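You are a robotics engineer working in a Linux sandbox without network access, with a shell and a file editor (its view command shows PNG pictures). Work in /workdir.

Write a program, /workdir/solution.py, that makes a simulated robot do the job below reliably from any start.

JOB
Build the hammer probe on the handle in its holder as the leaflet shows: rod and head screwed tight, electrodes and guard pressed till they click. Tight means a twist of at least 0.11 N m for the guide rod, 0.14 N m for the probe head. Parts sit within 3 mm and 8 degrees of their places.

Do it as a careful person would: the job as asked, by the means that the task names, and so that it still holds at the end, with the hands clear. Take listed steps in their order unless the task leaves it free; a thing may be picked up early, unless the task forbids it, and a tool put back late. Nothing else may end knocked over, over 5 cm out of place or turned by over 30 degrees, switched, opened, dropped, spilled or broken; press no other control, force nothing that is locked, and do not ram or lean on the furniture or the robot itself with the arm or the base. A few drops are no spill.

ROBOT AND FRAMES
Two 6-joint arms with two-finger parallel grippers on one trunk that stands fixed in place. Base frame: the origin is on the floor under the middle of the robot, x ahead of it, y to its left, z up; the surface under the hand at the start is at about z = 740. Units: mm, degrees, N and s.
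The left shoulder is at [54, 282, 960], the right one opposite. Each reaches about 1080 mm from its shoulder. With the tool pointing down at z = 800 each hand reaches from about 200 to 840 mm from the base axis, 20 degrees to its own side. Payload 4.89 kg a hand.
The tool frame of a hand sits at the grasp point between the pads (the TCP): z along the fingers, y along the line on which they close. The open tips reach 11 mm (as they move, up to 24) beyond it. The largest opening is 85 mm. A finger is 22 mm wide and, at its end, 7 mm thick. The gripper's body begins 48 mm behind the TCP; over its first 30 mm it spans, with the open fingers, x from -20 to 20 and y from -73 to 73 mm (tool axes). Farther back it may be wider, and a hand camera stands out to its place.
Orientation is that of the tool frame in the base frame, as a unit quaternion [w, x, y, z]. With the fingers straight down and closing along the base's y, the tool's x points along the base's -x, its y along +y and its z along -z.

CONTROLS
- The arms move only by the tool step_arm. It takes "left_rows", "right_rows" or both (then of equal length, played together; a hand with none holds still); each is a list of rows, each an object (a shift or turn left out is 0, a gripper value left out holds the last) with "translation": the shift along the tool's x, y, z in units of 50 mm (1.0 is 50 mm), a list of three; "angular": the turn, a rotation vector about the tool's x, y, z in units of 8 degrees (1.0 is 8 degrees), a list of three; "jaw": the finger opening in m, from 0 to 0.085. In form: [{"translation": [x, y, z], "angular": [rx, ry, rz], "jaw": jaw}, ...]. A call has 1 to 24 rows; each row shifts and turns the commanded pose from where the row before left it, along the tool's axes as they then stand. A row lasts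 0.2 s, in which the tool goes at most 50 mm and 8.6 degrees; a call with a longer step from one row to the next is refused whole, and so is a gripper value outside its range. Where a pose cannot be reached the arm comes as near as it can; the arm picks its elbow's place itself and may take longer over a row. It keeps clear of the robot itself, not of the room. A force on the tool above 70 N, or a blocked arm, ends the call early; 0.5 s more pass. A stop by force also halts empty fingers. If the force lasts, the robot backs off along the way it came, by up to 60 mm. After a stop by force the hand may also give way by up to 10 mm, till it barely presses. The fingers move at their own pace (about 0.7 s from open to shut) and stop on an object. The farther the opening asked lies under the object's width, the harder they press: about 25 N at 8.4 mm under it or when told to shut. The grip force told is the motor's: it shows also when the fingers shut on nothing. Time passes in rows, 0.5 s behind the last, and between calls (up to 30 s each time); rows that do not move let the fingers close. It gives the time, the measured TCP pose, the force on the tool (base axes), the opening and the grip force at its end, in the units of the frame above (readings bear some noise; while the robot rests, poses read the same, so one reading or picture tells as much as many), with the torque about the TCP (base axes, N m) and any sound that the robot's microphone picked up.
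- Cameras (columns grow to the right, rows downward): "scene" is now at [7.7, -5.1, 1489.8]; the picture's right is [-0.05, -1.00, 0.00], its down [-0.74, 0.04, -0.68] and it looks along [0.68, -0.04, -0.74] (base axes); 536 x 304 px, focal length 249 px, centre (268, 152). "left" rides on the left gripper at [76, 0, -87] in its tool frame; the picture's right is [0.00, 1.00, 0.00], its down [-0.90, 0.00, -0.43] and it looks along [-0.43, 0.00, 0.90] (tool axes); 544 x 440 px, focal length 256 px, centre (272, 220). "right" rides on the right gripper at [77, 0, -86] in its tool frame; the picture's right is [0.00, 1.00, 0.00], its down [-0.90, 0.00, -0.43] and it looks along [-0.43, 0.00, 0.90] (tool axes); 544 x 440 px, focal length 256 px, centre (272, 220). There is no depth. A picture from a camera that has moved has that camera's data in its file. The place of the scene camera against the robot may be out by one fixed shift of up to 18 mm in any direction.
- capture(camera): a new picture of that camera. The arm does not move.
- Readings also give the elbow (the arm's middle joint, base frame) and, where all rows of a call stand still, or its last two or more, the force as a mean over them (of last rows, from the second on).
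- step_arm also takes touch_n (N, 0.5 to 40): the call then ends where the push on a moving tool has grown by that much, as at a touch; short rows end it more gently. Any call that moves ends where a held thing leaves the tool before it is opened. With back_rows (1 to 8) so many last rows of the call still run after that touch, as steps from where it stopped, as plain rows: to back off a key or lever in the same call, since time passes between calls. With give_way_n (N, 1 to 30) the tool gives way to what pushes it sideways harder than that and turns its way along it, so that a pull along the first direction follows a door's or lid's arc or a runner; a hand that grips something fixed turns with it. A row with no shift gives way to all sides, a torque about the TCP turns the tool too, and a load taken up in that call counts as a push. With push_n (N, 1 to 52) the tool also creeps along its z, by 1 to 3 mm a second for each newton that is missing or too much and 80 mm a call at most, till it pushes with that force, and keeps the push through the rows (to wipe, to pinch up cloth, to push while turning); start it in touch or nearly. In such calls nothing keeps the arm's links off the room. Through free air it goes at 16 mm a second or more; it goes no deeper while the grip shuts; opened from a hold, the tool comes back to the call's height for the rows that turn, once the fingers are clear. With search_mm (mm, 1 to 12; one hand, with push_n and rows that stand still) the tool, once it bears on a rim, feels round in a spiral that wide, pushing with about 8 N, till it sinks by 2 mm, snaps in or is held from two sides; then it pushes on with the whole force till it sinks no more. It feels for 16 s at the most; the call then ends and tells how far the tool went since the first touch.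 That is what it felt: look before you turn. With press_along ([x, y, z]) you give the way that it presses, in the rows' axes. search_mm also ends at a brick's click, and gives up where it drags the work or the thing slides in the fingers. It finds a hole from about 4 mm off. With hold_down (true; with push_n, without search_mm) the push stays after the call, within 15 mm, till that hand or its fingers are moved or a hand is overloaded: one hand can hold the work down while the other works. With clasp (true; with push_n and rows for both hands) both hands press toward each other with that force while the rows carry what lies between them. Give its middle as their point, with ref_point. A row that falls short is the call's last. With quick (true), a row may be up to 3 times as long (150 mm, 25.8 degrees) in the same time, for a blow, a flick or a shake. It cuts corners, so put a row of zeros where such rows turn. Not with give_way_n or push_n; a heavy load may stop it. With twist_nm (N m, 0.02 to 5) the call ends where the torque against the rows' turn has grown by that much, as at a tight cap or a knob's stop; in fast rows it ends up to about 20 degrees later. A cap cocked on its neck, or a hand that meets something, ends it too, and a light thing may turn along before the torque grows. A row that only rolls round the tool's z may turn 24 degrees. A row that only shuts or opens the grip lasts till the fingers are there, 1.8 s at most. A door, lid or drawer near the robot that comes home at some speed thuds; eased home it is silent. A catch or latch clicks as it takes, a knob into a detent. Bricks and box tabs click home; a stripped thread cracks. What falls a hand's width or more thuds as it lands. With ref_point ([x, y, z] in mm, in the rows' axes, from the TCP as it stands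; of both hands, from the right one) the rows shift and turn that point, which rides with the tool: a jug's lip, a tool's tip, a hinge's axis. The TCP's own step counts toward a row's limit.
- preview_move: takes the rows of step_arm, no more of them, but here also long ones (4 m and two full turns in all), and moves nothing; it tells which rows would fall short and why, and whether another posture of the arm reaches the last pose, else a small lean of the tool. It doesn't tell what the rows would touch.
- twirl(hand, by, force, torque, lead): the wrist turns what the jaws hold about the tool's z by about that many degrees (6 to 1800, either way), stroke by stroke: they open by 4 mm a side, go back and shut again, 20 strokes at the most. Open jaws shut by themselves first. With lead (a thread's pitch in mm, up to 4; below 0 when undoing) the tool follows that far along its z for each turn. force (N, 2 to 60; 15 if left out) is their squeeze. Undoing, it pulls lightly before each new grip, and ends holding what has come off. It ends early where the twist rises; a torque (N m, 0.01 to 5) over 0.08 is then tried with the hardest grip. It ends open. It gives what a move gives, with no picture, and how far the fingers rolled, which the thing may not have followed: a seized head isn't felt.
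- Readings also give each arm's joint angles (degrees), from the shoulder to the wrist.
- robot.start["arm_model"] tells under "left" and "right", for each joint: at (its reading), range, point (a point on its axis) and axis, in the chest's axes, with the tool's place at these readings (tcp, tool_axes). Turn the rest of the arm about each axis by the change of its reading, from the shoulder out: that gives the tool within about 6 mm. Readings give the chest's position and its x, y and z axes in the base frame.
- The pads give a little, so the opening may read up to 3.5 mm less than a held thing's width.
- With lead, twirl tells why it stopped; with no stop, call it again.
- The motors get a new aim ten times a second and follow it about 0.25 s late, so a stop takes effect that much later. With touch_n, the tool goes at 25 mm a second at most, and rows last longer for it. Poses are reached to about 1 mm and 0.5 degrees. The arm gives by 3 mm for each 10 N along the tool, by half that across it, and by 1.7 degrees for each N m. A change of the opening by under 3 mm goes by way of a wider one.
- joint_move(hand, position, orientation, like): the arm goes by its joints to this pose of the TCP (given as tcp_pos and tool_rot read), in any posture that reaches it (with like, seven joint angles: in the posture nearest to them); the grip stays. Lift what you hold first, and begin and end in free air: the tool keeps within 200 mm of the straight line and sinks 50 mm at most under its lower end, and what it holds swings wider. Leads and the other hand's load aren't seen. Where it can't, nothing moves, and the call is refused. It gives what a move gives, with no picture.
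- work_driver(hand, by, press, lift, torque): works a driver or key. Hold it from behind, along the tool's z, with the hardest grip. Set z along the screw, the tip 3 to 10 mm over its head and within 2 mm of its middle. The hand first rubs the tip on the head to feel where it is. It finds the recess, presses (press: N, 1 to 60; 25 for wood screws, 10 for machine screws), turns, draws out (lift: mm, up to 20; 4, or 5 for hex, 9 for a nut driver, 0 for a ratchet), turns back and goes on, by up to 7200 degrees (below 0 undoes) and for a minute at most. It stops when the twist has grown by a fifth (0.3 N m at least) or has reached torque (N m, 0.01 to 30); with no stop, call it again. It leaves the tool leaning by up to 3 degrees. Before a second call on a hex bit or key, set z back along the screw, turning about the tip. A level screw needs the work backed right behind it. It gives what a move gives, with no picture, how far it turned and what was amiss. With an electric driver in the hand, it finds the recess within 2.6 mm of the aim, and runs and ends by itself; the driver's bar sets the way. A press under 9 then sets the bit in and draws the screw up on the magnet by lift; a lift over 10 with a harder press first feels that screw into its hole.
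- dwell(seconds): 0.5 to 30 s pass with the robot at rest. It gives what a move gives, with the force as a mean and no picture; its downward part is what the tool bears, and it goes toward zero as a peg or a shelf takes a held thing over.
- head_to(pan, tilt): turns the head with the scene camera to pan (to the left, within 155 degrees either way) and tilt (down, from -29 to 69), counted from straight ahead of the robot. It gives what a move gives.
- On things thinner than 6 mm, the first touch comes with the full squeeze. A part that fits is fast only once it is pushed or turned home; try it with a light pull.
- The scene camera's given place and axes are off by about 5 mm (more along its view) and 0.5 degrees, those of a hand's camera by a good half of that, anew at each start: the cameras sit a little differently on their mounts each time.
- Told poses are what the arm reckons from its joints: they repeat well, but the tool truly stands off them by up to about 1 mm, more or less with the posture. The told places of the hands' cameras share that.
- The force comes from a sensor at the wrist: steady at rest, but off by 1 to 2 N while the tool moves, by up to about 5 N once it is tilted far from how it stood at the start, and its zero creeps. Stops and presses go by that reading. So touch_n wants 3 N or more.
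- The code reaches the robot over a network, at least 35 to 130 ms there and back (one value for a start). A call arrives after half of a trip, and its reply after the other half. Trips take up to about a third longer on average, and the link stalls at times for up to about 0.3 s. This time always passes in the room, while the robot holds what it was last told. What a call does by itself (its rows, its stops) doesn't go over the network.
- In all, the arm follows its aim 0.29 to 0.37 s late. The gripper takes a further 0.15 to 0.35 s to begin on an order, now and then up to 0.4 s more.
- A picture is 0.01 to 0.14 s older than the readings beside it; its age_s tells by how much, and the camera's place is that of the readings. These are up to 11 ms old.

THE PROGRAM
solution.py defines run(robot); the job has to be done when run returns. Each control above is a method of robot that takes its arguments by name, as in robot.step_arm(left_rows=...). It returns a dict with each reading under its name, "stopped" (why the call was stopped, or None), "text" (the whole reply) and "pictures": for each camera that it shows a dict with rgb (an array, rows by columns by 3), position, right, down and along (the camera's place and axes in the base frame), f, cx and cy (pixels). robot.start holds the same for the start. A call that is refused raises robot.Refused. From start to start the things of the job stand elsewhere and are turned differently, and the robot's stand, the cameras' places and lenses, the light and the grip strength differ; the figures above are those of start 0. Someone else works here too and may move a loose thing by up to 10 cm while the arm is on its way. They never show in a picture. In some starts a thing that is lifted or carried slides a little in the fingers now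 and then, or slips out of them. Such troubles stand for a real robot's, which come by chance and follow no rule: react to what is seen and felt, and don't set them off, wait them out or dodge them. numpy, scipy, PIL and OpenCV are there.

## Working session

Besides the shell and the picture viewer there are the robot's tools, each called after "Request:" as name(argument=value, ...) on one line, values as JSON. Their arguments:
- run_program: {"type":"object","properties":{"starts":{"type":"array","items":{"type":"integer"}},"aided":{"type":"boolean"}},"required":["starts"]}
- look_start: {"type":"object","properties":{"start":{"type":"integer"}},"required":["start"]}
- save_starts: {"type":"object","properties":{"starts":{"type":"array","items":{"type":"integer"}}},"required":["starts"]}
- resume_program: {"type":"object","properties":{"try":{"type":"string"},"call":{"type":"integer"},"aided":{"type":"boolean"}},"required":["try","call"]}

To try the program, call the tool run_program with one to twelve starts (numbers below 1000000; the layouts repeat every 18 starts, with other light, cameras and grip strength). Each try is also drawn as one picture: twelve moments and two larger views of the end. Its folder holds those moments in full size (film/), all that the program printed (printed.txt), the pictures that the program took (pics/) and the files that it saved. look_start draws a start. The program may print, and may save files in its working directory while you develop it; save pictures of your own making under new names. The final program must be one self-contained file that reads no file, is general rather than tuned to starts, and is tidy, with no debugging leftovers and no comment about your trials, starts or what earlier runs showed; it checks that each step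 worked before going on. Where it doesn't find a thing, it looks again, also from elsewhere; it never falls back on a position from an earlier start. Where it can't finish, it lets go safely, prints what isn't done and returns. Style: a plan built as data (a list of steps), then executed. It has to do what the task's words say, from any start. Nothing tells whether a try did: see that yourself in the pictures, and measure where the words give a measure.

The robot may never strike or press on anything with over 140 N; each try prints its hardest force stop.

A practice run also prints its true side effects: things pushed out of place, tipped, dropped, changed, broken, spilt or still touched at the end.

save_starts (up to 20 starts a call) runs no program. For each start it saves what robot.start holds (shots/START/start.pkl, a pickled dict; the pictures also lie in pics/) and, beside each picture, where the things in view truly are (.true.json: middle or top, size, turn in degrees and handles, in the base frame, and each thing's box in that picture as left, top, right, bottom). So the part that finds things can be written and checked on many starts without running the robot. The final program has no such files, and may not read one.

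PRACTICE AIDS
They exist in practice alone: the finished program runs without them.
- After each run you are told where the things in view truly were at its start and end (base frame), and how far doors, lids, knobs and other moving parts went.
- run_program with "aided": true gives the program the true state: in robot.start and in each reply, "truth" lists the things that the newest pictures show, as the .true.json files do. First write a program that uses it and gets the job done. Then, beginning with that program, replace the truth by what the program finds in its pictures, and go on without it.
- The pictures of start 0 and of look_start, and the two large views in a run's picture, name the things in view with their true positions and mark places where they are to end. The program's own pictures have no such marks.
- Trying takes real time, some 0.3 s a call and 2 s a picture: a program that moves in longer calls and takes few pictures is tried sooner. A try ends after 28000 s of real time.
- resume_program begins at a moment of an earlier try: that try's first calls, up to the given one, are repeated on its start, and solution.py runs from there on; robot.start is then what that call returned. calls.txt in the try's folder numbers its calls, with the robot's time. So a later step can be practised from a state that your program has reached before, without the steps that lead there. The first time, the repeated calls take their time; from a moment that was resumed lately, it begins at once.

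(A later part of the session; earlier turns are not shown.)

View /workdir/pics/all_scene.png

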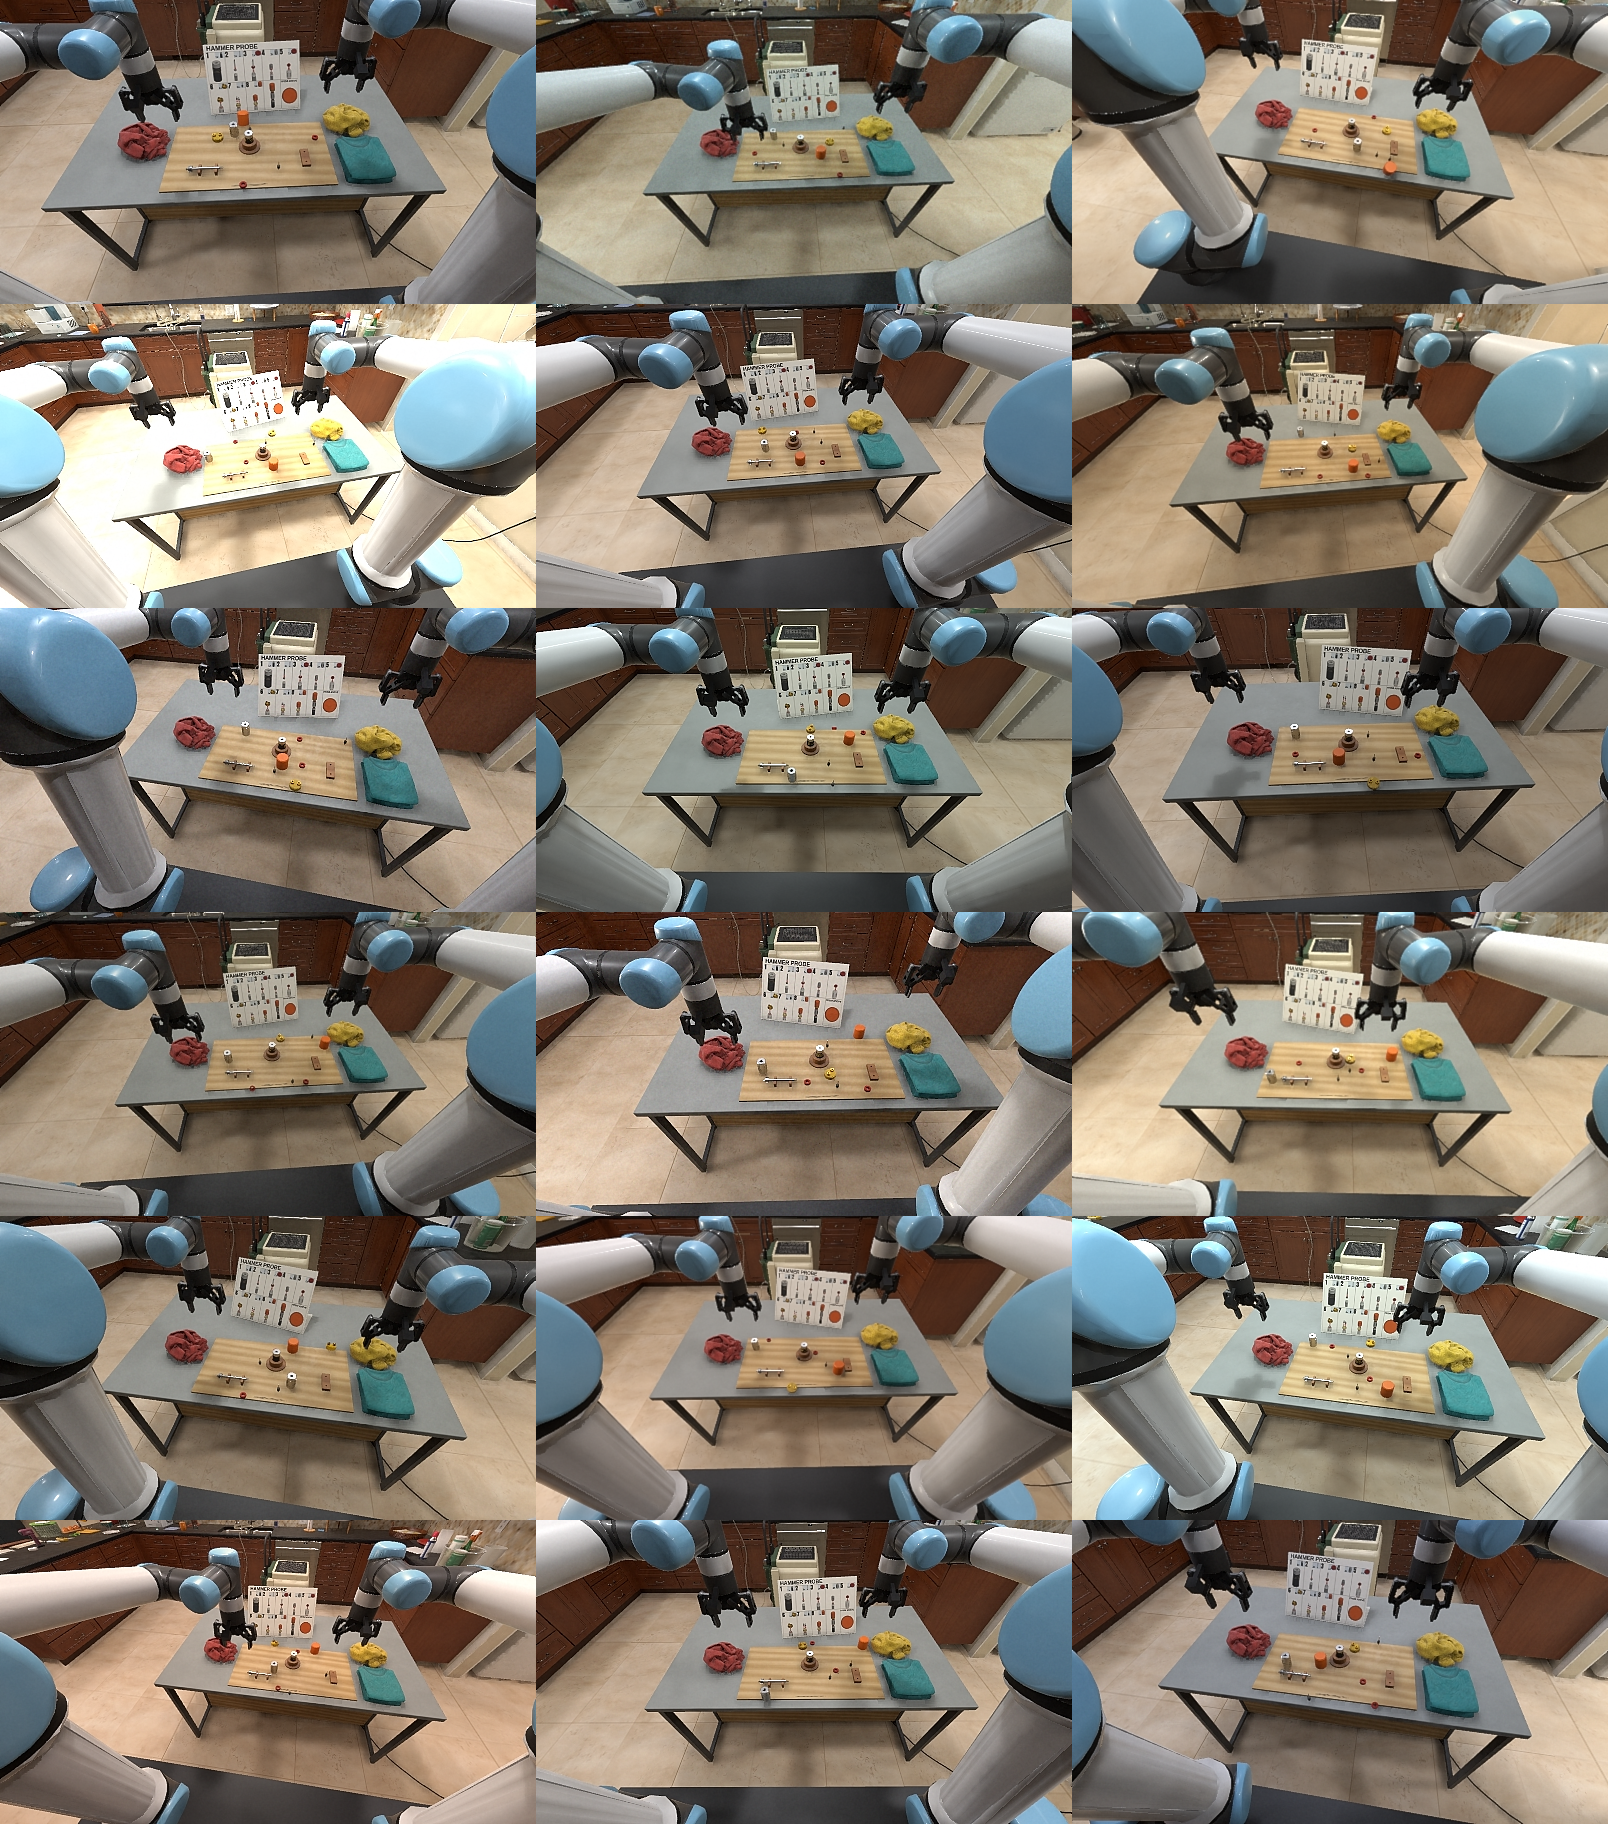

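```bash
cd /workdir; python3 -c "
import json,pickle
for i in range(18):
    t=json.load(open(f'shots/{i}/pics/000_scene.true.json'))['things']
    s=pickle.load(open(f'shots/{i}/start.pkl','rb'))
    print('---',i, s['left_tcp_pos'], s['right_tcp_pos'], s['pictures']['scene']['position'], s['pictures']['scene']['f'], s['pictures']['left']['f'], s['pictures']['right']['f'], s['pictures']['left']['rgb'].shape,s['chest position'])
    for x in t:
        if 'shirt' in x['name'] or 'sleeved' in x['name']: continue
        print('  ',x['name'],x['centre'],x['size'],'yaw',x['yaw'],'tilt',x['tilt'],x['foot_top_z'], [k for k in x if k not in ('name','centre','size','yaw','tilt','foot_top_z','box')])
"
```

```text
--- 0 [556.5, 263.0, 1038.1] [621.5, -259.3, 1069.9] [   7.7   -5.1 1489.8] 248.6 256.1 256.1 (440, 544, 3) [-0.0, -0.0, 960.1]
   rubber buffer [520.0, 53.0, 755.0] [26.0, 26.0, 12.0] yaw -22.0 tilt 0 [749.0, 761.0] []
   rubber buffer [744.0, -243.0, 755.0] [26.0, 26.0, 12.0] yaw -27.0 tilt 0 [749.0, 761.0] []
   slide weight [783.0, 93.0, 780.0] [36.0, 36.0, 62.0] yaw 144.0 tilt 0 [749.0, 811.0] []
   guide rod [589.0, 193.0, 771.0] [22.0, 22.0, 134.0] yaw 0.0 tilt 90 [758.0, 784.0] []
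   probe head [763.0, 162.0, 763.0] [46.0, 46.0, 29.0] yaw 96.0 tilt 0 [749.0, 778.0] []
   electrode [800.0, 27.0, 771.0] [12.0, 12.0, 45.0] yaw 33.0 tilt 0 [749.0, 794.0] []
   electrode [588.0, -78.0, 771.0] [12.0, 12.0, 45.0] yaw 41.0 tilt 0 [749.0, 794.0] []
   electrode guard [864.0, 56.0, 774.0] [50.0, 50.0, 56.0] yaw -30.0 tilt 17 [737.0, 811.0] []
   probe handle [710.0, 30.0, 788.0] [32.0, 32.0, 78.0] yaw -90.0 tilt 0 [749.0, 827.0] []
   hammer probe parts board [680.0, 30.0, 761.0] [634.0, 340.0, 43.0] yaw -90.0 tilt 0 [740.0, 783.0] []
--- 1 [535.9, 165.0, 1026.4] [548.3, -319.6, 1115.4] [   9.8   -4.3 1492.8] 198.6 256.1 256.1 (440, 544, 3) [-0.0, 0.0, 960.1]
   rubber buffer [725.0, 215.0, 755.0] [26.0, 26.0, 12.0] yaw -51.0 tilt 0 [749.0, 761.0] []
   rubber buffer [569.0, -195.0, 755.0] [26.0, 26.0, 12.0] yaw -140.0 tilt 0 [749.0, 761.0] []
   slide weight [841.0, 123.0, 780.0] [36.0, 36.0, 62.0] yaw 118.0 tilt 0 [749.0, 811.0] []
   guide rod [639.0, 143.0, 771.0] [22.0, 22.0, 134.0] yaw 0.0 tilt 90 [758.0, 784.0] []
   probe head [789.0, -177.0, 763.0] [46.0, 46.0, 29.0] yaw 86.0 tilt 0 [749.0, 778.0] []
   electrode [771.0, 69.0, 771.0] [12.0, 12.0, 45.0] yaw 175.0 tilt 0 [749.0, 794.0] []
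   electrode [906.0, -274.0, 762.0] [12.0, 12.0, 45.0] yaw 129.0 tilt 0 [740.0, 785.0] []
   electrode guard [696.0, -119.0, 777.0] [50.0, 50.0, 56.0] yaw 101.0 tilt 0 [749.0, 805.0] []
   probe handle [760.0, -20.0, 788.0] [32.0, 32.0, 78.0] yaw -90.0 tilt 0 [749.0, 827.0] []
   hammer probe parts board [730.0, -20.0, 761.0] [634.0, 340.0, 43.0] yaw -90.0 tilt 0 [740.0, 783.0] []
--- 2 [663.7, 417.0, 1086.2] [530.0, -182.4, 1087.1] [   1.6   15.5 1483.2] 197.1 256.1 256.1 (440, 544, 3) [0.1, 0.0, 960.0]
   rubber buffer [682.0, 262.0, 755.0] [26.0, 26.0, 12.0] yaw 149.0 tilt 0 [749.0, 761.0] []
   rubber buffer [836.0, -27.0, 755.0] [26.0, 26.0, 12.0] yaw 33.0 tilt 0 [749.0, 761.0] []
   slide weight [598.0, 37.0, 780.0] [36.0, 36.0, 62.0] yaw 86.0 tilt 0 [749.0, 811.0] []
   guide rod [589.0, 243.0, 771.0] [22.0, 22.0, 134.0] yaw 0.0 tilt 90 [758.0, 784.0] []
   probe head [740.0, -97.0, 763.0] [46.0, 46.0, 29.0] yaw -4.0 tilt 0 [749.0, 778.0] []
   electrode [556.0, -114.0, 771.0] [12.0, 12.0, 45.0] yaw 146.0 tilt 0 [749.0, 794.0] []
   electrode [569.0, -56.0, 771.0] [12.0, 12.0, 45.0] yaw 111.0 tilt 0 [749.0, 794.0] []
   electrode guard [498.0, -112.0, 775.0] [50.0, 50.0, 56.0] yaw 82.0 tilt 19 [739.0, 810.0] []
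   probe handle [710.0, 80.0, 788.0] [32.0, 32.0, 78.0] yaw -90.0 tilt 0 [749.0, 827.0] []
--- 3 [684.7, 296.5, 1042.7] [615.3, -302.1, 1069.3] [   7.8  -17.7 1492. ] 184.4 256.1 256.1 (440, 544, 3) [0.1, 0.0, 960.1]
   rubber buffer [672.0, -22.0, 755.0] [26.0, 26.0, 12.0] yaw -80.0 tilt 0 [749.0, 761.0] []
   rubber buffer [846.0, 23.0, 755.0] [26.0, 26.0, 12.0] yaw -104.0 tilt 0 [749.0, 761.0] []
   slide weight [729.0, 170.0, 780.0] [36.0, 36.0, 62.0] yaw 110.0 tilt 0 [749.0, 811.0] []
   guide rod [589.0, 43.0, 771.0] [22.0, 22.0, 134.0] yaw 0.0 tilt 90 [758.0, 784.0] []
   probe head [885.0, -207.0, 754.0] [46.0, 46.0, 29.0] yaw 131.0 tilt 0 [740.0, 769.0] []
   electrode [726.0, -420.0, 771.0] [12.0, 12.0, 45.0] yaw 103.0 tilt 0 [749.0, 794.0] []
   electrode [792.0, -151.0, 771.0] [12.0, 12.0, 45.0] yaw -33.0 tilt 0 [749.0, 794.0] []
   electrode guard [612.0, -158.0, 777.0] [50.0, 50.0, 56.0] yaw 145.0 tilt 0 [749.0, 805.0] []
   probe handle [710.0, -120.0, 788.0] [32.0, 32.0, 78.0] yaw -90.0 tilt 0 [749.0, 827.0] []
   hammer probe parts board [680.0, -120.0, 761.0] [634.0, 340.0, 43.0] yaw -90.0 tilt 0 [740.0, 783.0] []
--- 4 [525.2, 197.7, 1069.4] [584.1, -260.6, 1081.7] [   4.9   -8.9 1486.3] 189.7 256.1 256.1 (440, 544, 3) [-0.0, -0.1, 960.1]
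   rubber buffer [567.0, -153.0, 755.0] [26.0, 26.0, 12.0] yaw -44.0 tilt 0 [749.0, 761.0] []
   rubber buffer [792.0, -43.0, 755.0] [26.0, 26.0, 12.0] yaw 40.0 tilt 0 [749.0, 761.0] []
   slide weight [679.0, 124.0, 780.0] [36.0, 36.0, 62.0] yaw 50.0 tilt 0 [749.0, 811.0] []
   guide rod [589.0, 143.0, 771.0] [22.0, 22.0, 134.0] yaw 0.0 tilt 90 [758.0, 784.0] []
   probe head [823.0, 149.0, 763.0] [46.0, 46.0, 29.0] yaw 100.0 tilt 0 [749.0, 778.0] []
   electrode [779.0, -140.0, 771.0] [12.0, 12.0, 45.0] yaw 110.0 tilt 0 [749.0, 794.0] []
   electrode [692.0, -167.0, 771.0] [12.0, 12.0, 45.0] yaw 46.0 tilt 0 [749.0, 794.0] []
   electrode guard [583.0, -46.0, 777.0] [50.0, 50.0, 56.0] yaw -36.0 tilt 0 [749.0, 805.0] []
   probe handle [710.0, -20.0, 788.0] [32.0, 32.0, 78.0] yaw -90.0 tilt 0 [749.0, 827.0] []
   hammer probe parts board [680.0, -20.0, 761.0] [634.0, 340.0, 43.0] yaw -90.0 tilt 0 [740.0, 783.0] []
--- 5 [517.9, 212.9, 1081.8] [656.5, -323.7, 1081.2] [   9.2  -11.8 1493. ] 189.1 256.1 256.1 (440, 544, 3) [0.1, -0.1, 960.0]
   rubber buffer [595.0, 14.0, 755.0] [26.0, 26.0, 12.0] yaw 179.0 tilt 0 [749.0, 761.0] []
   rubber buffer [575.0, -219.0, 755.0] [26.0, 26.0, 12.0] yaw -139.0 tilt 0 [749.0, 761.0] []
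   slide weight [933.0, 116.0, 771.0] [36.0, 36.0, 62.0] yaw 40.0 tilt 0 [740.0, 802.0] []
   guide rod [639.0, 143.0, 771.0] [22.0, 22.0, 134.0] yaw 0.0 tilt 90 [758.0, 784.0] []
   probe head [771.0, -172.0, 763.0] [46.0, 46.0, 29.0] yaw 89.0 tilt 0 [749.0, 778.0] []
   electrode [657.0, -295.0, 771.0] [12.0, 12.0, 45.0] yaw 81.0 tilt 0 [749.0, 794.0] []
   electrode guard [627.0, -154.0, 777.0] [50.0, 50.0, 56.0] yaw 144.0 tilt 0 [749.0, 805.0] []
   probe handle [760.0, -20.0, 788.0] [32.0, 32.0, 78.0] yaw -90.0 tilt 0 [749.0, 827.0] []
--- 6 [667.9, 289.4, 1054.5] [646.3, -272.9, 1091.6] [   6.1   15.4 1489.1] 225.0 256.1 256.1 (440, 544, 3) [-0.0, -0.1, 960.0]
   rubber buffer [642.0, -18.0, 755.0] [26.0, 26.0, 12.0] yaw -163.0 tilt 0 [749.0, 761.0] []
   rubber buffer [802.0, 6.0, 755.0] [26.0, 26.0, 12.0] yaw -173.0 tilt 0 [749.0, 761.0] []
   slide weight [801.0, 265.0, 780.0] [36.0, 36.0, 62.0] yaw 150.0 tilt 0 [749.0, 811.0] []
   guide rod [589.0, 243.0, 771.0] [22.0, 22.0, 134.0] yaw 0.0 tilt 90 [758.0, 784.0] []
   probe head [533.0, 1.0, 763.0] [46.0, 46.0, 29.0] yaw 83.0 tilt 0 [749.0, 778.0] []
   electrode [584.0, 92.0, 771.0] [12.0, 12.0, 45.0] yaw 94.0 tilt 0 [749.0, 794.0] []
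   electrode [810.0, -202.0, 771.0] [12.0, 12.0, 45.0] yaw 43.0 tilt 0 [749.0, 794.0] []
   electrode guard [630.0, 66.0, 777.0] [50.0, 50.0, 56.0] yaw -94.0 tilt 0 [749.0, 805.0] []
   probe handle [710.0, 80.0, 788.0] [32.0, 32.0, 78.0] yaw -90.0 tilt 0 [749.0, 827.0] []
   hammer probe parts board [680.0, 80.0, 761.0] [634.0, 340.0, 43.0] yaw -90.0 tilt 0 [740.0, 783.0] []
--- 7 [572.6, 254.1, 1061.6] [563.5, -280.6, 1079.8] [6.1000e+00 5.0000e-01 1.4873e+03] 211.1 256.1 256.1 (440, 544, 3) [0.0, -0.1, 960.0]
   rubber buffer [857.0, -148.0, 752.0] [26.0, 26.0, 12.0] yaw -23.0 tilt 31 [738.0, 765.0] []
   rubber buffer [819.0, -291.0, 755.0] [26.0, 26.0, 12.0] yaw -60.0 tilt 0 [749.0, 761.0] []
   slide weight [530.0, 59.0, 780.0] [36.0, 36.0, 62.0] yaw -121.0 tilt 0 [749.0, 811.0] []
   guide rod [589.0, 143.0, 771.0] [22.0, 22.0, 134.0] yaw 0.0 tilt 90 [758.0, 784.0] []
   probe head [841.0, -24.0, 763.0] [46.0, 46.0, 29.0] yaw 160.0 tilt 0 [749.0, 778.0] []
   electrode [501.0, -110.0, 762.0] [12.0, 12.0, 45.0] yaw 78.0 tilt 0 [740.0, 785.0] []
   electrode [603.0, -99.0, 771.0] [12.0, 12.0, 45.0] yaw 157.0 tilt 0 [749.0, 794.0] []
   electrode guard [757.0, -208.0, 777.0] [50.0, 50.0, 56.0] yaw 30.0 tilt 0 [749.0, 805.0] []
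   probe handle [710.0, -20.0, 788.0] [32.0, 32.0, 78.0] yaw -90.0 tilt 0 [749.0, 827.0] []
   hammer probe parts board [680.0, -20.0, 761.0] [634.0, 340.0, 43.0] yaw -90.0 tilt 0 [740.0, 783.0] []
--- 8 [687.7, 335.1, 1041.7] [584.7, -271.0, 1074.4] [   7.6   -5.3 1489.6] 238.5 256.1 256.1 (440, 544, 3) [-0.0, -0.0, 960.1]
   rubber buffer [708.0, 155.0, 755.0] [26.0, 26.0, 12.0] yaw 78.0 tilt 0 [749.0, 761.0] []
   rubber buffer [675.0, -352.0, 755.0] [26.0, 26.0, 12.0] yaw -41.0 tilt 0 [749.0, 761.0] []
   slide weight [822.0, 161.0, 780.0] [36.0, 36.0, 62.0] yaw -56.0 tilt 0 [749.0, 811.0] []
   guide rod [639.0, 93.0, 771.0] [22.0, 22.0, 134.0] yaw 0.0 tilt 90 [758.0, 784.0] []
   probe head [542.0, -150.0, 760.0] [46.0, 46.0, 29.0] yaw -102.0 tilt 14 [739.0, 780.0] []
   electrode [799.0, -160.0, 771.0] [12.0, 12.0, 45.0] yaw 123.0 tilt 0 [749.0, 794.0] []
   electrode [657.0, -166.0, 771.0] [12.0, 12.0, 45.0] yaw 65.0 tilt 0 [749.0, 794.0] []
   electrode guard [666.0, -25.0, 777.0] [50.0, 50.0, 56.0] yaw 14.0 tilt 0 [749.0, 805.0] []
   probe handle [760.0, -70.0, 788.0] [32.0, 32.0, 78.0] yaw -90.0 tilt 0 [749.0, 827.0] []
   hammer probe parts board [730.0, -70.0, 761.0] [634.0, 340.0, 43.0] yaw -90.0 tilt 0 [740.0, 783.0] []
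--- 9 [507.7, 237.6, 1054.0] [587.4, -307.6, 1078.7] [   5.9   -5.6 1487.3] 193.6 256.1 256.1 (440, 544, 3) [-0.1, 0.1, 960.0]
   rubber buffer [506.0, 33.0, 753.0] [26.0, 26.0, 12.0] yaw -56.0 tilt 45 [736.0, 770.0] []
   rubber buffer [525.0, -213.0, 755.0] [26.0, 26.0, 12.0] yaw -60.0 tilt 0 [749.0, 761.0] []
   slide weight [683.0, 150.0, 780.0] [36.0, 36.0, 62.0] yaw -40.0 tilt 0 [749.0, 811.0] []
   guide rod [589.0, 93.0, 771.0] [22.0, 22.0, 134.0] yaw 0.0 tilt 90 [758.0, 784.0] []
   probe head [828.0, -127.0, 763.0] [46.0, 46.0, 29.0] yaw -164.0 tilt 0 [749.0, 778.0] []
   electrode [825.0, -306.0, 771.0] [12.0, 12.0, 45.0] yaw 31.0 tilt 0 [749.0, 794.0] []
   electrode [524.0, -150.0, 771.0] [12.0, 12.0, 45.0] yaw -130.0 tilt 0 [749.0, 794.0] []
   electrode guard [758.0, -357.0, 777.0] [50.0, 50.0, 56.0] yaw -107.0 tilt 0 [749.0, 805.0] []
   probe handle [710.0, -70.0, 788.0] [32.0, 32.0, 78.0] yaw -90.0 tilt 0 [749.0, 827.0] []
   hammer probe parts board [680.0, -70.0, 761.0] [634.0, 340.0, 43.0] yaw -90.0 tilt 0 [740.0, 783.0] []
--- 10 [506.1, 240.4, 1051.5] [676.8, -384.3, 1091.3] [   8.1   -1.5 1490.1] 232.7 256.1 256.1 (440, 544, 3) [0.0, 0.1, 959.9]
   rubber buffer [588.0, -15.0, 755.0] [26.0, 26.0, 12.0] yaw -132.0 tilt 0 [749.0, 761.0] []
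   rubber buffer [550.0, -248.0, 755.0] [26.0, 26.0, 12.0] yaw -51.0 tilt 0 [749.0, 761.0] []
   slide weight [656.0, 168.0, 780.0] [36.0, 36.0, 62.0] yaw 34.0 tilt 0 [749.0, 811.0] []
   guide rod [589.0, 93.0, 771.0] [22.0, 22.0, 134.0] yaw 0.0 tilt 90 [758.0, 784.0] []
   probe head [625.0, -109.0, 763.0] [46.0, 46.0, 29.0] yaw -39.0 tilt 0 [749.0, 778.0] []
   electrode [792.0, -112.0, 771.0] [12.0, 12.0, 45.0] yaw -104.0 tilt 0 [749.0, 794.0] []
   electrode [561.0, -131.0, 771.0] [12.0, 12.0, 45.0] yaw -143.0 tilt 0 [749.0, 794.0] []
   electrode guard [881.0, -274.0, 768.0] [50.0, 50.0, 56.0] yaw -141.0 tilt 0 [740.0, 796.0] []
   probe handle [710.0, -70.0, 788.0] [32.0, 32.0, 78.0] yaw -90.0 tilt 0 [749.0, 827.0] []
--- 11 [496.1, 352.0, 1129.0] [550.5, -106.1, 1074.8] [8.9000e+00 7.0000e-01 1.4912e+03] 216.7 256.1 256.1 (440, 544, 3) [0.2, 0.1, 959.9]
   rubber buffer [696.0, 200.0, 755.0] [26.0, 26.0, 12.0] yaw 28.0 tilt 0 [749.0, 761.0] []
   rubber buffer [656.0, -86.0, 755.0] [26.0, 26.0, 12.0] yaw -76.0 tilt 0 [749.0, 761.0] []
   slide weight [593.0, 297.0, 780.0] [36.0, 36.0, 62.0] yaw -76.0 tilt 0 [749.0, 811.0] []
   guide rod [589.0, 193.0, 771.0] [22.0, 22.0, 134.0] yaw 0.0 tilt 90 [758.0, 784.0] []
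   probe head [720.0, -37.0, 763.0] [46.0, 46.0, 29.0] yaw -21.0 tilt 0 [749.0, 778.0] []
   electrode [646.0, -33.0, 771.0] [12.0, 12.0, 45.0] yaw 168.0 tilt 0 [749.0, 794.0] []
   electrode [596.0, 17.0, 771.0] [12.0, 12.0, 45.0] yaw -123.0 tilt 0 [749.0, 794.0] []
   electrode guard [741.0, -230.0, 777.0] [50.0, 50.0, 56.0] yaw 140.0 tilt 0 [749.0, 805.0] []
   probe handle [710.0, 30.0, 788.0] [32.0, 32.0, 78.0] yaw -90.0 tilt 0 [749.0, 827.0] []
   hammer probe parts board [680.0, 30.0, 761.0] [634.0, 340.0, 43.0] yaw -90.0 tilt 0 [740.0, 783.0] []
--- 12 [633.4, 317.2, 1052.5] [541.9, -241.9, 1044.4] [   7.2   14.8 1490.4] 230.9 256.1 256.1 (440, 544, 3) [-0.1, -0.1, 960.0]
   rubber buffer [519.0, 185.0, 755.0] [26.0, 26.0, 12.0] yaw 141.0 tilt 0 [749.0, 761.0] []
   rubber buffer [790.0, 91.0, 755.0] [26.0, 26.0, 12.0] yaw 146.0 tilt 0 [749.0, 761.0] []
   slide weight [599.0, 6.0, 780.0] [36.0, 36.0, 62.0] yaw 151.0 tilt 0 [749.0, 811.0] []
   guide rod [589.0, 243.0, 771.0] [22.0, 22.0, 134.0] yaw 0.0 tilt 90 [758.0, 784.0] []
   probe head [857.0, -164.0, 762.0] [46.0, 46.0, 29.0] yaw -97.0 tilt 21 [739.0, 784.0] []
   electrode [562.0, 52.0, 771.0] [12.0, 12.0, 45.0] yaw 100.0 tilt 0 [749.0, 794.0] []
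   electrode [696.0, 149.0, 771.0] [12.0, 12.0, 45.0] yaw -162.0 tilt 0 [749.0, 794.0] []
   electrode guard [815.0, 15.0, 777.0] [50.0, 50.0, 56.0] yaw 71.0 tilt 0 [749.0, 805.0] []
   probe handle [710.0, 80.0, 788.0] [32.0, 32.0, 78.0] yaw -90.0 tilt 0 [749.0, 827.0] []
   hammer probe parts board [680.0, 80.0, 761.0] [634.0, 340.0, 43.0] yaw -90.0 tilt 0 [740.0, 783.0] []
--- 13 [602.8, 205.2, 1061.6] [621.1, -250.9, 1115.1] [   4.6   -2.8 1485.5] 192.5 256.1 256.1 (440, 544, 3) [0.1, -0.2, 959.9]
   rubber buffer [722.0, -80.0, 755.0] [26.0, 26.0, 12.0] yaw 160.0 tilt 0 [749.0, 761.0] []
   rubber buffer [826.0, 176.0, 755.0] [26.0, 26.0, 12.0] yaw 138.0 tilt 0 [749.0, 761.0] []
   slide weight [764.0, 237.0, 780.0] [36.0, 36.0, 62.0] yaw -68.0 tilt 0 [749.0, 811.0] []
   guide rod [589.0, 143.0, 771.0] [22.0, 22.0, 134.0] yaw 0.0 tilt 90 [758.0, 784.0] []
   probe head [500.0, 38.0, 761.0] [46.0, 46.0, 29.0] yaw 70.0 tilt 18 [738.0, 784.0] []
   electrode [672.0, 7.0, 771.0] [12.0, 12.0, 45.0] yaw -97.0 tilt 0 [749.0, 794.0] []
   electrode [627.0, -126.0, 771.0] [12.0, 12.0, 45.0] yaw 134.0 tilt 0 [749.0, 794.0] []
   electrode guard [598.0, -182.0, 777.0] [50.0, 50.0, 56.0] yaw -12.0 tilt 0 [749.0, 805.0] []
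   probe handle [710.0, -20.0, 788.0] [32.0, 32.0, 78.0] yaw -90.0 tilt 0 [749.0, 827.0] []
   hammer probe parts board [680.0, -20.0, 761.0] [634.0, 340.0, 43.0] yaw -90.0 tilt 0 [740.0, 783.0] []
--- 14 [632.6, 428.6, 1034.8] [620.1, -142.7, 1045.0] [   7.8   14.6 1491.3] 216.8 256.1 256.1 (440, 544, 3) [0.0, -0.1, 959.9]
   rubber buffer [830.0, 175.0, 755.0] [26.0, 26.0, 12.0] yaw -135.0 tilt 0 [749.0, 761.0] []
   rubber buffer [641.0, -26.0, 755.0] [26.0, 26.0, 12.0] yaw 166.0 tilt 0 [749.0, 761.0] []
   slide weight [832.0, 272.0, 780.0] [36.0, 36.0, 62.0] yaw 173.0 tilt 0 [749.0, 811.0] []
   guide rod [589.0, 193.0, 771.0] [22.0, 22.0, 134.0] yaw 0.0 tilt 90 [758.0, 784.0] []
   probe head [889.0, -18.0, 754.0] [46.0, 46.0, 29.0] yaw 65.0 tilt 0 [740.0, 769.0] []
   electrode [577.0, 24.0, 771.0] [12.0, 12.0, 45.0] yaw 127.0 tilt 0 [749.0, 794.0] []
   electrode [762.0, 86.0, 771.0] [12.0, 12.0, 45.0] yaw -111.0 tilt 0 [749.0, 794.0] []
   electrode guard [580.0, -98.0, 777.0] [50.0, 50.0, 56.0] yaw -67.0 tilt 0 [749.0, 805.0] []
   probe handle [710.0, 30.0, 788.0] [32.0, 32.0, 78.0] yaw -90.0 tilt 0 [749.0, 827.0] []
   hammer probe parts board [680.0, 30.0, 761.0] [634.0, 340.0, 43.0] yaw -90.0 tilt 0 [740.0, 783.0] []
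--- 15 [523.6, 200.2, 1047.7] [582.5, -206.5, 1063.3] [   6.6   12.8 1489.2] 184.4 256.1 256.1 (440, 544, 3) [-0.1, -0.2, 960.0]
   rubber buffer [862.0, -45.0, 755.0] [26.0, 26.0, 12.0] yaw -50.0 tilt 0 [749.0, 761.0] []
   rubber buffer [573.0, 42.0, 755.0] [26.0, 26.0, 12.0] yaw 58.0 tilt 0 [749.0, 761.0] []
   slide weight [686.0, 76.0, 780.0] [36.0, 36.0, 62.0] yaw -94.0 tilt 0 [749.0, 811.0] []
   guide rod [639.0, 143.0, 771.0] [22.0, 22.0, 134.0] yaw 0.0 tilt 90 [758.0, 784.0] []
   probe head [916.0, 98.0, 760.0] [46.0, 46.0, 29.0] yaw 50.0 tilt 15 [737.0, 782.0] []
   electrode [687.0, -197.0, 771.0] [12.0, 12.0, 45.0] yaw -116.0 tilt 0 [749.0, 794.0] []
   electrode [551.0, -17.0, 762.0] [12.0, 12.0, 45.0] yaw 105.0 tilt 0 [740.0, 785.0] []
   electrode guard [879.0, -144.0, 777.0] [50.0, 50.0, 56.0] yaw 126.0 tilt 0 [749.0, 805.0] []
   probe handle [760.0, -20.0, 788.0] [32.0, 32.0, 78.0] yaw -90.0 tilt 0 [749.0, 827.0] []
   hammer probe parts board [730.0, -20.0, 761.0] [634.0, 340.0, 43.0] yaw -90.0 tilt 0 [740.0, 783.0] []
--- 16 [518.6, 211.5, 1126.3] [639.2, -254.6, 1075.3] [ 6.9000e+00 -2.0000e-01  1.4883e+03] 205.7 256.1 256.1 (440, 544, 3) [0.0, 0.1, 960.0]
   rubber buffer [667.0, -143.0, 755.0] [26.0, 26.0, 12.0] yaw -155.0 tilt 0 [749.0, 761.0] []
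   slide weight [513.0, 168.0, 780.0] [36.0, 36.0, 62.0] yaw 154.0 tilt 0 [749.0, 811.0] []
   guide rod [589.0, 143.0, 771.0] [22.0, 22.0, 134.0] yaw 0.0 tilt 90 [758.0, 784.0] []
   probe head [842.0, 15.0, 763.0] [46.0, 46.0, 29.0] yaw 100.0 tilt 0 [749.0, 778.0] []
   electrode [615.0, -110.0, 771.0] [12.0, 12.0, 45.0] yaw -55.0 tilt 0 [749.0, 794.0] []
   electrode [696.0, -217.0, 771.0] [12.0, 12.0, 45.0] yaw -46.0 tilt 0 [749.0, 794.0] []
   electrode guard [840.0, -302.0, 777.0] [50.0, 50.0, 56.0] yaw -7.0 tilt 0 [749.0, 805.0] []
   probe handle [710.0, -20.0, 788.0] [32.0, 32.0, 78.0] yaw -90.0 tilt 0 [749.0, 827.0] []
   hammer probe parts board [680.0, -20.0, 761.0] [634.0, 340.0, 43.0] yaw -90.0 tilt 0 [740.0, 783.0] []
--- 17 [505.8, 397.2, 1127.4] [552.7, -92.7, 1117.4] [   5.8   13.5 1488.1] 236.0 256.1 256.1 (440, 544, 3) [0.0, -0.1, 959.9]
   rubber buffer [604.0, 20.0, 755.0] [26.0, 26.0, 12.0] yaw -118.0 tilt 0 [749.0, 761.0] []
   rubber buffer [503.0, -33.0, 752.0] [26.0, 26.0, 12.0] yaw -95.0 tilt 31 [739.0, 764.0] []
   slide weight [648.0, 343.0, 780.0] [36.0, 36.0, 62.0] yaw -147.0 tilt 0 [749.0, 811.0] []
   guide rod [589.0, 293.0, 771.0] [22.0, 22.0, 134.0] yaw 0.0 tilt 90 [758.0, 784.0] []
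   probe head [789.0, 74.0, 763.0] [46.0, 46.0, 29.0] yaw 45.0 tilt 0 [749.0, 778.0] []
   electrode [841.0, -29.0, 771.0] [12.0, 12.0, 45.0] yaw 57.0 tilt 0 [749.0, 794.0] []
   electrode [493.0, 211.0, 762.0] [12.0, 12.0, 45.0] yaw -28.0 tilt 0 [740.0, 785.0] []
   electrode guard [673.0, 204.0, 777.0] [50.0, 50.0, 56.0] yaw 30.0 tilt 0 [749.0, 805.0] []
   probe handle [710.0, 130.0, 788.0] [32.0, 32.0, 78.0] yaw -90.0 tilt 0 [749.0, 827.0] []
```

```bash
mkdir -p /workdir/dev; cd /workdir; cat > dev/base.py <<'EOF'
import numpy as np, cv2, json, pickle
from scipy.spatial.transform import Rotation as Rot

def unit(v):
    v=np.asarray(v,float); return v/np.linalg.norm(v)
def quat2R(q):
    return Rot.from_quat([q[1],q[2],q[3],q[0]]).as_matrix()
def R2quat(R):
    q=Rot.from_matrix(R).as_quat(); return [float(q[3]),float(q[0]),float(q[1]),float(q[2])]
def rv(v): return Rot.from_rotvec(np.radians(np.asarray(v,float))).as_matrix()
DOWN=np.diag([-1.,1,-1])
def down(yaw=0,pitch=0):
    return rv([0,0,yaw])@rv([0,-pitch,0])@DOWN
CAM=np.array([76.5,0,-86.5]); 
class Bot:
    def __init__(s,robot):
        s.r=robot; s.last=robot.start; s.n=0
    def call(s,name,**k):
        s.last=getattr(s.r,name)(**k); return s.last
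    def pose(s,h):
        return np.array(s.last[h+'_tcp_pos'],float),quat2R(s.last[h+'_tool_rot'])
    def rows(s,h,p,R,speed=45,turn=8,jaw=None,start=None):
        p0,R0=start or s.pose(h)
        if R is None: R=R0
        p=np.asarray(p,float)
        w=Rot.from_matrix(R0.T@R).as_rotvec()
        n=int(max(1,np.ceil(np.linalg.norm(p-p0)/speed),np.ceil(np.degrees(np.linalg.norm(w))/turn)))
        out=[]
        for i in range(n):
            Ri=R0@Rot.from_rotvec(w*i/n).as_matrix()
            row={'translation':(Ri.T@(p-p0)/n/50).tolist(),'angular':(np.degrees(w)/n/8).tolist()}
            if jaw is not None: row['jaw']=jaw/1000
            out.append(row)
        return out
    def move(s,h,p,R=None,speed=45,turn=8,jaw=None,**k):
        rows=s.rows(h,p,R,speed,turn,jaw)
        for i in range(0,len(rows),24):
            r=s.call('step_arm',**{h+'_rows':rows[i:i+24]},**k)
            if r['stopped']: print('STOP',r['stopped']); break
        pp,RR=s.pose(h)
        print('move',h,np.round(p,1),'->',pp,'err',np.round(pp-p,1), 'ang',None if R is None else round(np.degrees(Rot.from_matrix(RR.T@R).magnitude()),2),'F',r[h+'_ft_force'],'t',r['t'])
        return r
    def snap(s,cam,name=None):
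        r=s.call('capture',camera=cam)
        pic=r['pictures'][cam]
        if name:
            pickle.dump({'pic':pic,'truth':r.get('truth'),'read':{k:v for k,v in r.items() if k not in('pictures','truth')}},open(name+'.pkl','wb'))
            cv2.imwrite(name+'.png',pic['rgb'][:,:,::-1])
        return pic
    def lookat(s,h,target,dist,R,row=150,**k):
        a=np.radians(25.4)
        ang=a+np.arctan((row-220)/256.)
        d=R@np.array([-np.sin(ang),0,np.cos(ang)])
        p=np.asarray(target,float)-d*dist-R@CAM
        return s.move(h,p,R,**k)
EOF
cat > dev/e1.py <<'EOF'
def run(robot):
    b=Bot(robot)
    print(json.dumps(robot.start.get('truth'))[:3000])
    b.move('left',[560,300,1040],down())
    b.move('right',[600,-50,1050],down(0,20))
    r=b.last
    print(r['text']); print(r.keys(), r['pictures'].keys())
    b.snap('right','a0')
    b.move('right',[780,20,1000],down(0,40))
    b.snap('right','a1')
    b.move('right',[860,20,1000],down(0,45))
    b.snap('right','a2')
    b.snap('scene','a3')
    print(b.last['text'])
EOF
cat dev/base.py dev/e1.py > solution.py
```

```text
(no output)
```

Request:
run_program(starts=[0], aided=true)

```text
start 0: the program crashed; ended at 4 s after 3 calls; force stops 0; side effects: none; picture: runs/003_start0/film.png
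truly, at the start (base frame, mm): rubber buffer middle [520.0, 53.0, 755.0], turned -22.0 degrees; rubber buffer middle [744.0, -243.0, 755.0], turned -27.0 degrees; slide weight middle [783.0, 93.0, 780.0], turned 144.0 degrees; guide rod middle [589.0, 193.0, 771.0], turned 0.0 degrees; probe head middle [763.0, 162.0, 763.0], turned 96.0 degrees; electrode middle [800.0, 27.0, 771.0], turned 33.0 degrees; electrode middle [588.0, -78.0, 771.0], turned 41.0 degrees; electrode guard middle [864.0, 56.0, 774.0], turned -30.0 degrees; folded teal t-shirt middle [623.0, -408.0, 771.0], turned -89.0 degrees; folded teal t-shirt middle [617.0, -403.0, 750.0], turned -91.0 degrees; probe handle middle [710.0, 30.0, 788.0], turned -90.0 degrees; red long-sleeved top middle [750.0, 448.0, 768.0], its own corners (two of the hem, then the upper outer ends) [[763.0, 364.0, 744.0], [719.0, 373.0, 741.0], [677.0, 452.0, 755.0], [748.0, 508.0, 755.0]], the middle of its top edge [669.0, 469.0, 753.0], 15% lying open; hammer probe parts board middle [680.0, 30.0, 761.0], turned -90.0 degrees; yellow t-shirt middle [843.0, -395.0, 769.0], its own corners (two of the hem, then the upper outer ends) [[892.0, -415.0, 742.0], [826.0, -410.0, 741.0], [758.0, -416.0, 741.0], [909.0, -357.0, 741.0]], the middle of its top edge [789.0, -380.0, 762.0], 20% lying open
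truly, at the end (base frame, mm): rubber buffer middle [520.0, 53.0, 755.0], turned -22.0 degrees; rubber buffer middle [744.0, -243.0, 755.0], turned -27.0 degrees; slide weight middle [783.0, 93.0, 780.0], turned 144.0 degrees; guide rod middle [589.0, 193.0, 771.0], turned 0.0 degrees; probe head middle [763.0, 162.0, 763.0], turned 96.0 degrees; electrode middle [800.0, 27.0, 771.0], turned 33.0 degrees; electrode middle [588.0, -78.0, 771.0], turned 41.0 degrees; electrode guard middle [864.0, 56.0, 774.0], turned -30.0 degrees; probe handle middle [710.0, 30.0, 788.0], turned -90.0 degrees; hammer probe parts board middle [680.0, 30.0, 761.0], turned -90.0 degrees; red long-sleeved top middle [750.0, 448.0, 768.0], its own corners (two of the hem, then the upper outer ends) [[763.0, 364.0, 744.0], [719.0, 373.0, 741.0], [677.0, 452.0, 755.0], [748.0, 508.0, 755.0]], the middle of its top edge [669.0, 469.0, 753.0], 15% lying open
769.0], "corners": [[840.0, -504.0, 742.0], [940.0, -430.0, 742.0], [851.0, -297.0, 776.0], [746.0, -401.0, 746.0]], "top_z": 831.0, "own_corners": [[892.0, -415.0, 742.0], [826.0, -410.0, 741.0], [758.0, -416.0, 741.0], [909.0, -357.0, 741.0]], "lies_open": 0.2, "neck": [789.0, -380.0, 762.0]}]
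move left [ 560  300 1040] -> [ 559.7  300.7 1040.3] err [-0.3  0.7  0.3] ang 0.0 F [0.0, -0.6, 0.1] t 1.6
move right [ 600  -50 1050] -> [ 599.3  -49.8 1050.2] err [-0.7  0.2  0.2] ang 0.33 F [1.2, 0.3, -1.3] t 3.3
t: 3.3
left_tcp_pos: [559.6, 300.8, 1040.3]
left_tool_rot: [0.0, 0.0, 1.0, 0.0]
left_ft_force: [0.2, -0.2, -0.1]
left_ft_torque: [0.02, 0.03, 0.01]
left_finger_gap: 85.2
left_grip_force: 0.1
left_joint angles: [-1.7, 2.4, 0.0, 102.8, 105.1, 90.0, -1.7]
left_elbow: [78.1, 413.7, 1385.0]
right_tcp_pos: [599.3, -49.8, 1050.2]
right_tool_rot: [0.174, 0.002, 0.985, -0.002]
right_ft_force: [1.2, 0.3, -1.3]
right_ft_torque: [-0.03, 0.07, -0.01]
right_finger_gap: 85.2
right_grip_force: 0.1
right_joint angles: [25.9, 14.5, 0.0, 94.0, 126.5, 98.8, 24.8]
right_elbow: [153.0, -367.1, 1370.9]
right joints allow a turn about the tool's z of: [150.0, -200.0]
chest position: [-0.0, 0.1, 960.1]
chest axes: [[1.0, 0.0001, 0.0], [-0.0001, 1.0, 0.0], [0.0, 0.0, 1.0]]
head pan, tilt: [-3.1, 47.4]
dict_keys(['stopped', 'text', 't', 'left_tcp_pos', 'left_tool_rot', 'left_ft_force', 'left_ft_torque', 'left_finger_gap', 'left_grip_force', 'left_joint angles', 'left_elbow', 'right_tcp_pos', 'right_tool_rot', 'right_ft_force', 'right_ft_torque', 'right_finger_gap', 'right_grip_force', 'right_joint angles', 'right_elbow', "right joints allow a turn about the tool's z of", 'chest position', 'chest axes', 'head pan, tilt', 'truth', 'pictures']) dict_keys([])
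Traceback (most recent call last):
  File "solution.py", line 64, in run
    b.move('right',[780,20,1000],down(0,40))
    ~~~~~~^^^^^^^^^^^^^^^^^^^^^^^^^^^^^^^^^^
  File "solution.py", line 36, in move
    rows=s.rows(h,p,R,speed,turn,jaw)
  File "solution.py", line 23, in rows
    p0,R0=start or s.pose(h)
                   ~~~~~~^^^
  File "solution.py", line 21, in pose
    return np.array(s.last[h+'_tcp_pos'],float),quat2R(s.last[h+'_tool_rot'])
                    ~~~~~~^^^^^^^^^^^^^^
KeyError: 'right_tcp_pos'
```

```bash
cd /workdir; python3 - <<'EOF'
s=open('dev/base.py').read()
s=s.replace("s.last=getattr(s.r,name)(**k); return s.last","r=getattr(s.r,name)(**k); s.last={**s.last,**r}; return r")
s=s.replace("for k,v in r.items() if k not in","for k,v in s.last.items() if k not in")
open('dev/base.py','w').write(s)
EOF
sed -i '/json.dumps/d' dev/e1.py
cat dev/base.py dev/e1.py > solution.py
```

```text
(no output)
```

Request:
run_program(starts=[0], aided=true)

```text
start 0: the program ran to its end; ended at 7 s after 8 calls; force stops 0; side effects: none; picture: runs/004_start0/film.png
truly, at the start (base frame, mm): rubber buffer middle [520.0, 53.0, 755.0], turned -22.0 degrees; rubber buffer middle [744.0, -243.0, 755.0], turned -27.0 degrees; slide weight middle [783.0, 93.0, 780.0], turned 144.0 degrees; guide rod middle [589.0, 193.0, 771.0], turned 0.0 degrees; probe head middle [763.0, 162.0, 763.0], turned 96.0 degrees; electrode middle [800.0, 27.0, 771.0], turned 33.0 degrees; electrode middle [588.0, -78.0, 771.0], turned 41.0 degrees; electrode guard middle [864.0, 56.0, 774.0], turned -30.0 degrees; folded teal t-shirt middle [623.0, -408.0, 771.0], turned -89.0 degrees; folded teal t-shirt middle [617.0, -403.0, 750.0], turned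 -91.0 degrees; probe handle middle [710.0, 30.0, 788.0], turned -90.0 degrees; red long-sleeved top middle [750.0, 448.0, 768.0], its own corners (two of the hem, then the upper outer ends) [[763.0, 364.0, 744.0], [719.0, 373.0, 741.0], [677.0, 452.0, 755.0], [748.0, 508.0, 755.0]], the middle of its top edge [669.0, 469.0, 753.0], 15% lying open; hammer probe parts board middle [680.0, 30.0, 761.0], turned -90.0 degrees; yellow t-shirt middle [843.0, -395.0, 769.0], its own corners (two of the hem, then the upper outer ends) [[892.0, -415.0, 742.0], [826.0, -410.0, 741.0], [758.0, -416.0, 741.0], [909.0, -357.0, 741.0]], the middle of its top edge [789.0, -380.0, 762.0], 20% lying open
truly, at the end (base frame, mm): rubber buffer middle [520.0, 53.0, 755.0], turned -22.0 degrees; slide weight middle [783.0, 93.0, 780.0], turned 144.0 degrees; guide rod middle [589.0, 193.0, 771.0], turned 0.0 degrees; probe head middle [763.0, 162.0, 763.0], turned 96.0 degrees; electrode middle [588.0, -78.0, 771.0], turned 41.0 degrees; electrode guard middle [864.0, 56.0, 774.0], turned -30.0 degrees; hammer probe leaflet middle [1039.0, 2.0, 873.0], turned -87.0 degrees; probe handle middle [710.0, 30.0, 788.0], turned -90.0 degrees; hammer probe parts board middle [680.0, 30.0, 761.0], turned -90.0 degrees; red long-sleeved top middle [750.0, 448.0, 768.0], its own corners (two of the hem, then the upper outer ends) [[763.0, 364.0, 744.0], [719.0, 373.0, 741.0], [677.0, 452.0, 755.0], [748.0, 508.0, 755.0]], the middle of its top edge [669.0, 469.0, 753.0], 15% lying open
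move left [ 560  300 1040] -> [ 559.7  300.5 1040. ] err [-0.3  0.5  0. ] ang 0.0 F [0.2, -0.5, -0.1] t 1.6
move right [ 600  -50 1050] -> [ 599.7  -49.5 1050.4] err [-0.3  0.5  0.4] ang 0.19 F [0.7, -0.1, -1.0] t 3.6
t: 3.6
left_tcp_pos: [559.6, 300.4, 1040.1]
left_tool_rot: [0.0, 0.0, 1.0, 0.0]
left_ft_force: [0.0, -0.1, 0.2]
left_ft_torque: [0.0, 0.0, 0.0]
left_finger_gap: 85.2
left_grip_force: 0.1
left_joint angles: [-1.7, 2.4, 0.0, 102.8, 105.2, 90.0, -1.7]
left_elbow: [78.1, 413.7, 1385.0]
right_tcp_pos: [599.7, -49.5, 1050.4]
right_tool_rot: [0.175, -0.001, 0.985, 0.0]
right_ft_force: [0.7, -0.1, -1.0]
right_ft_torque: [0.02, 0.02, 0.0]
right_finger_gap: 85.2
right_grip_force: 0.1
right_joint angles: [25.9, 14.4, 0.0, 94.2, 126.9, 98.6, 24.4]
right_elbow: [152.0, -367.1, 1371.9]
right joints allow a turn about the tool's z of: [150.0, -200.0]
chest position: [-0.1, -0.0, 960.1]
chest axes: [[1.0, 0.0001, 0.0001], [-0.0001, 1.0, 0.0001], [-0.0001, -0.0001, 1.0]]
head pan, tilt: [-3.1, 47.4]
dict_keys(['stopped', 'text', 't', 'left_tcp_pos', 'left_tool_rot', 'left_ft_force', 'left_ft_torque', 'left_finger_gap', 'left_grip_force', 'left_joint angles', 'left_elbow', 'right_tcp_pos', 'right_tool_rot', 'right_ft_force', 'right_ft_torque', 'right_finger_gap', 'right_grip_force', 'right_joint angles', 'right_elbow', 'chest position', 'chest axes', 'head pan, tilt', 'truth', 'pictures', 'arm_model', "left joints allow a turn about the tool's z of", "right joints allow a turn about the tool's z of"]) dict_keys([])
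move right [ 780   20 1000] -> [779.4  19.3 999.3] err [-0.6 -0.7 -0.7] ang 0.64 F [0.6, 0.8, -1.9] t 5.5
move right [ 860   20 1000] -> [ 860.6   19.8 1000.4] err [ 0.6 -0.2  0.4] ang 0.39 F [0.9, 1.1, -1.8] t 6.9
taken
```

```bash
cd /workdir; ls . runs/004_start0 runs/004_start0/pics; cat runs/004_start0/calls.txt
cat > dev/mont.py <<'EOF'
import sys
from PIL import Image, ImageDraw
# usage: mont.py out cols scale rot files...
out,cols,sc,rot=sys.argv[1],int(sys.argv[2]),float(sys.argv[3]),int(sys.argv[4])
fs=sys.argv[5:]
ims=[Image.open(f).convert('RGB') for f in fs]
ims=[i.rotate(rot).resize((int(i.width*sc),int(i.height*sc)),Image.LANCZOS) for i in ims]
w=max(i.width for i in ims);h=max(i.height for i in ims)
W=Image.new('RGB',(w*cols,h*((len(ims)+cols-1)//cols)))
for k,i in enumerate(ims):
    ImageDraw.Draw(i).text((3,3),'/'.join(fs[k].split('/')[-3:]),fill=(0,255,0))
    W.paste(i,((k%cols)*w,(k//cols)*h))
W.save(out)
EOF
python3 dev/mont.py pics/m.png 2 1.8 180 runs/004_start0/a1.png runs/004_start0/a2.png
```

```text
.:
dev
pics
runs
shots
solution.py
start0

runs/004_start0:
a0.pkl
a0.png
a1.pkl
a1.png
a2.pkl
a2.png
a3.pkl
a3.png
calls.txt
film
film.png
pics
printed.txt
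solution.py

runs/004_start0/pics:
000_left.json
000_left.png
000_right.json
000_right.png
000_scene.json
000_scene.png
003_right.json
003_right.png
006_right.json
006_right.png
008_right.json
008_right.png
009_scene.json
009_scene.png
1 1.6 s step_arm
2 3.6 s step_arm
3 3.7 s capture
4 5.5 s step_arm
5 5.6 s capture
6 6.9 s step_arm
7 7.0 s capture
8 7.2 s capture
```

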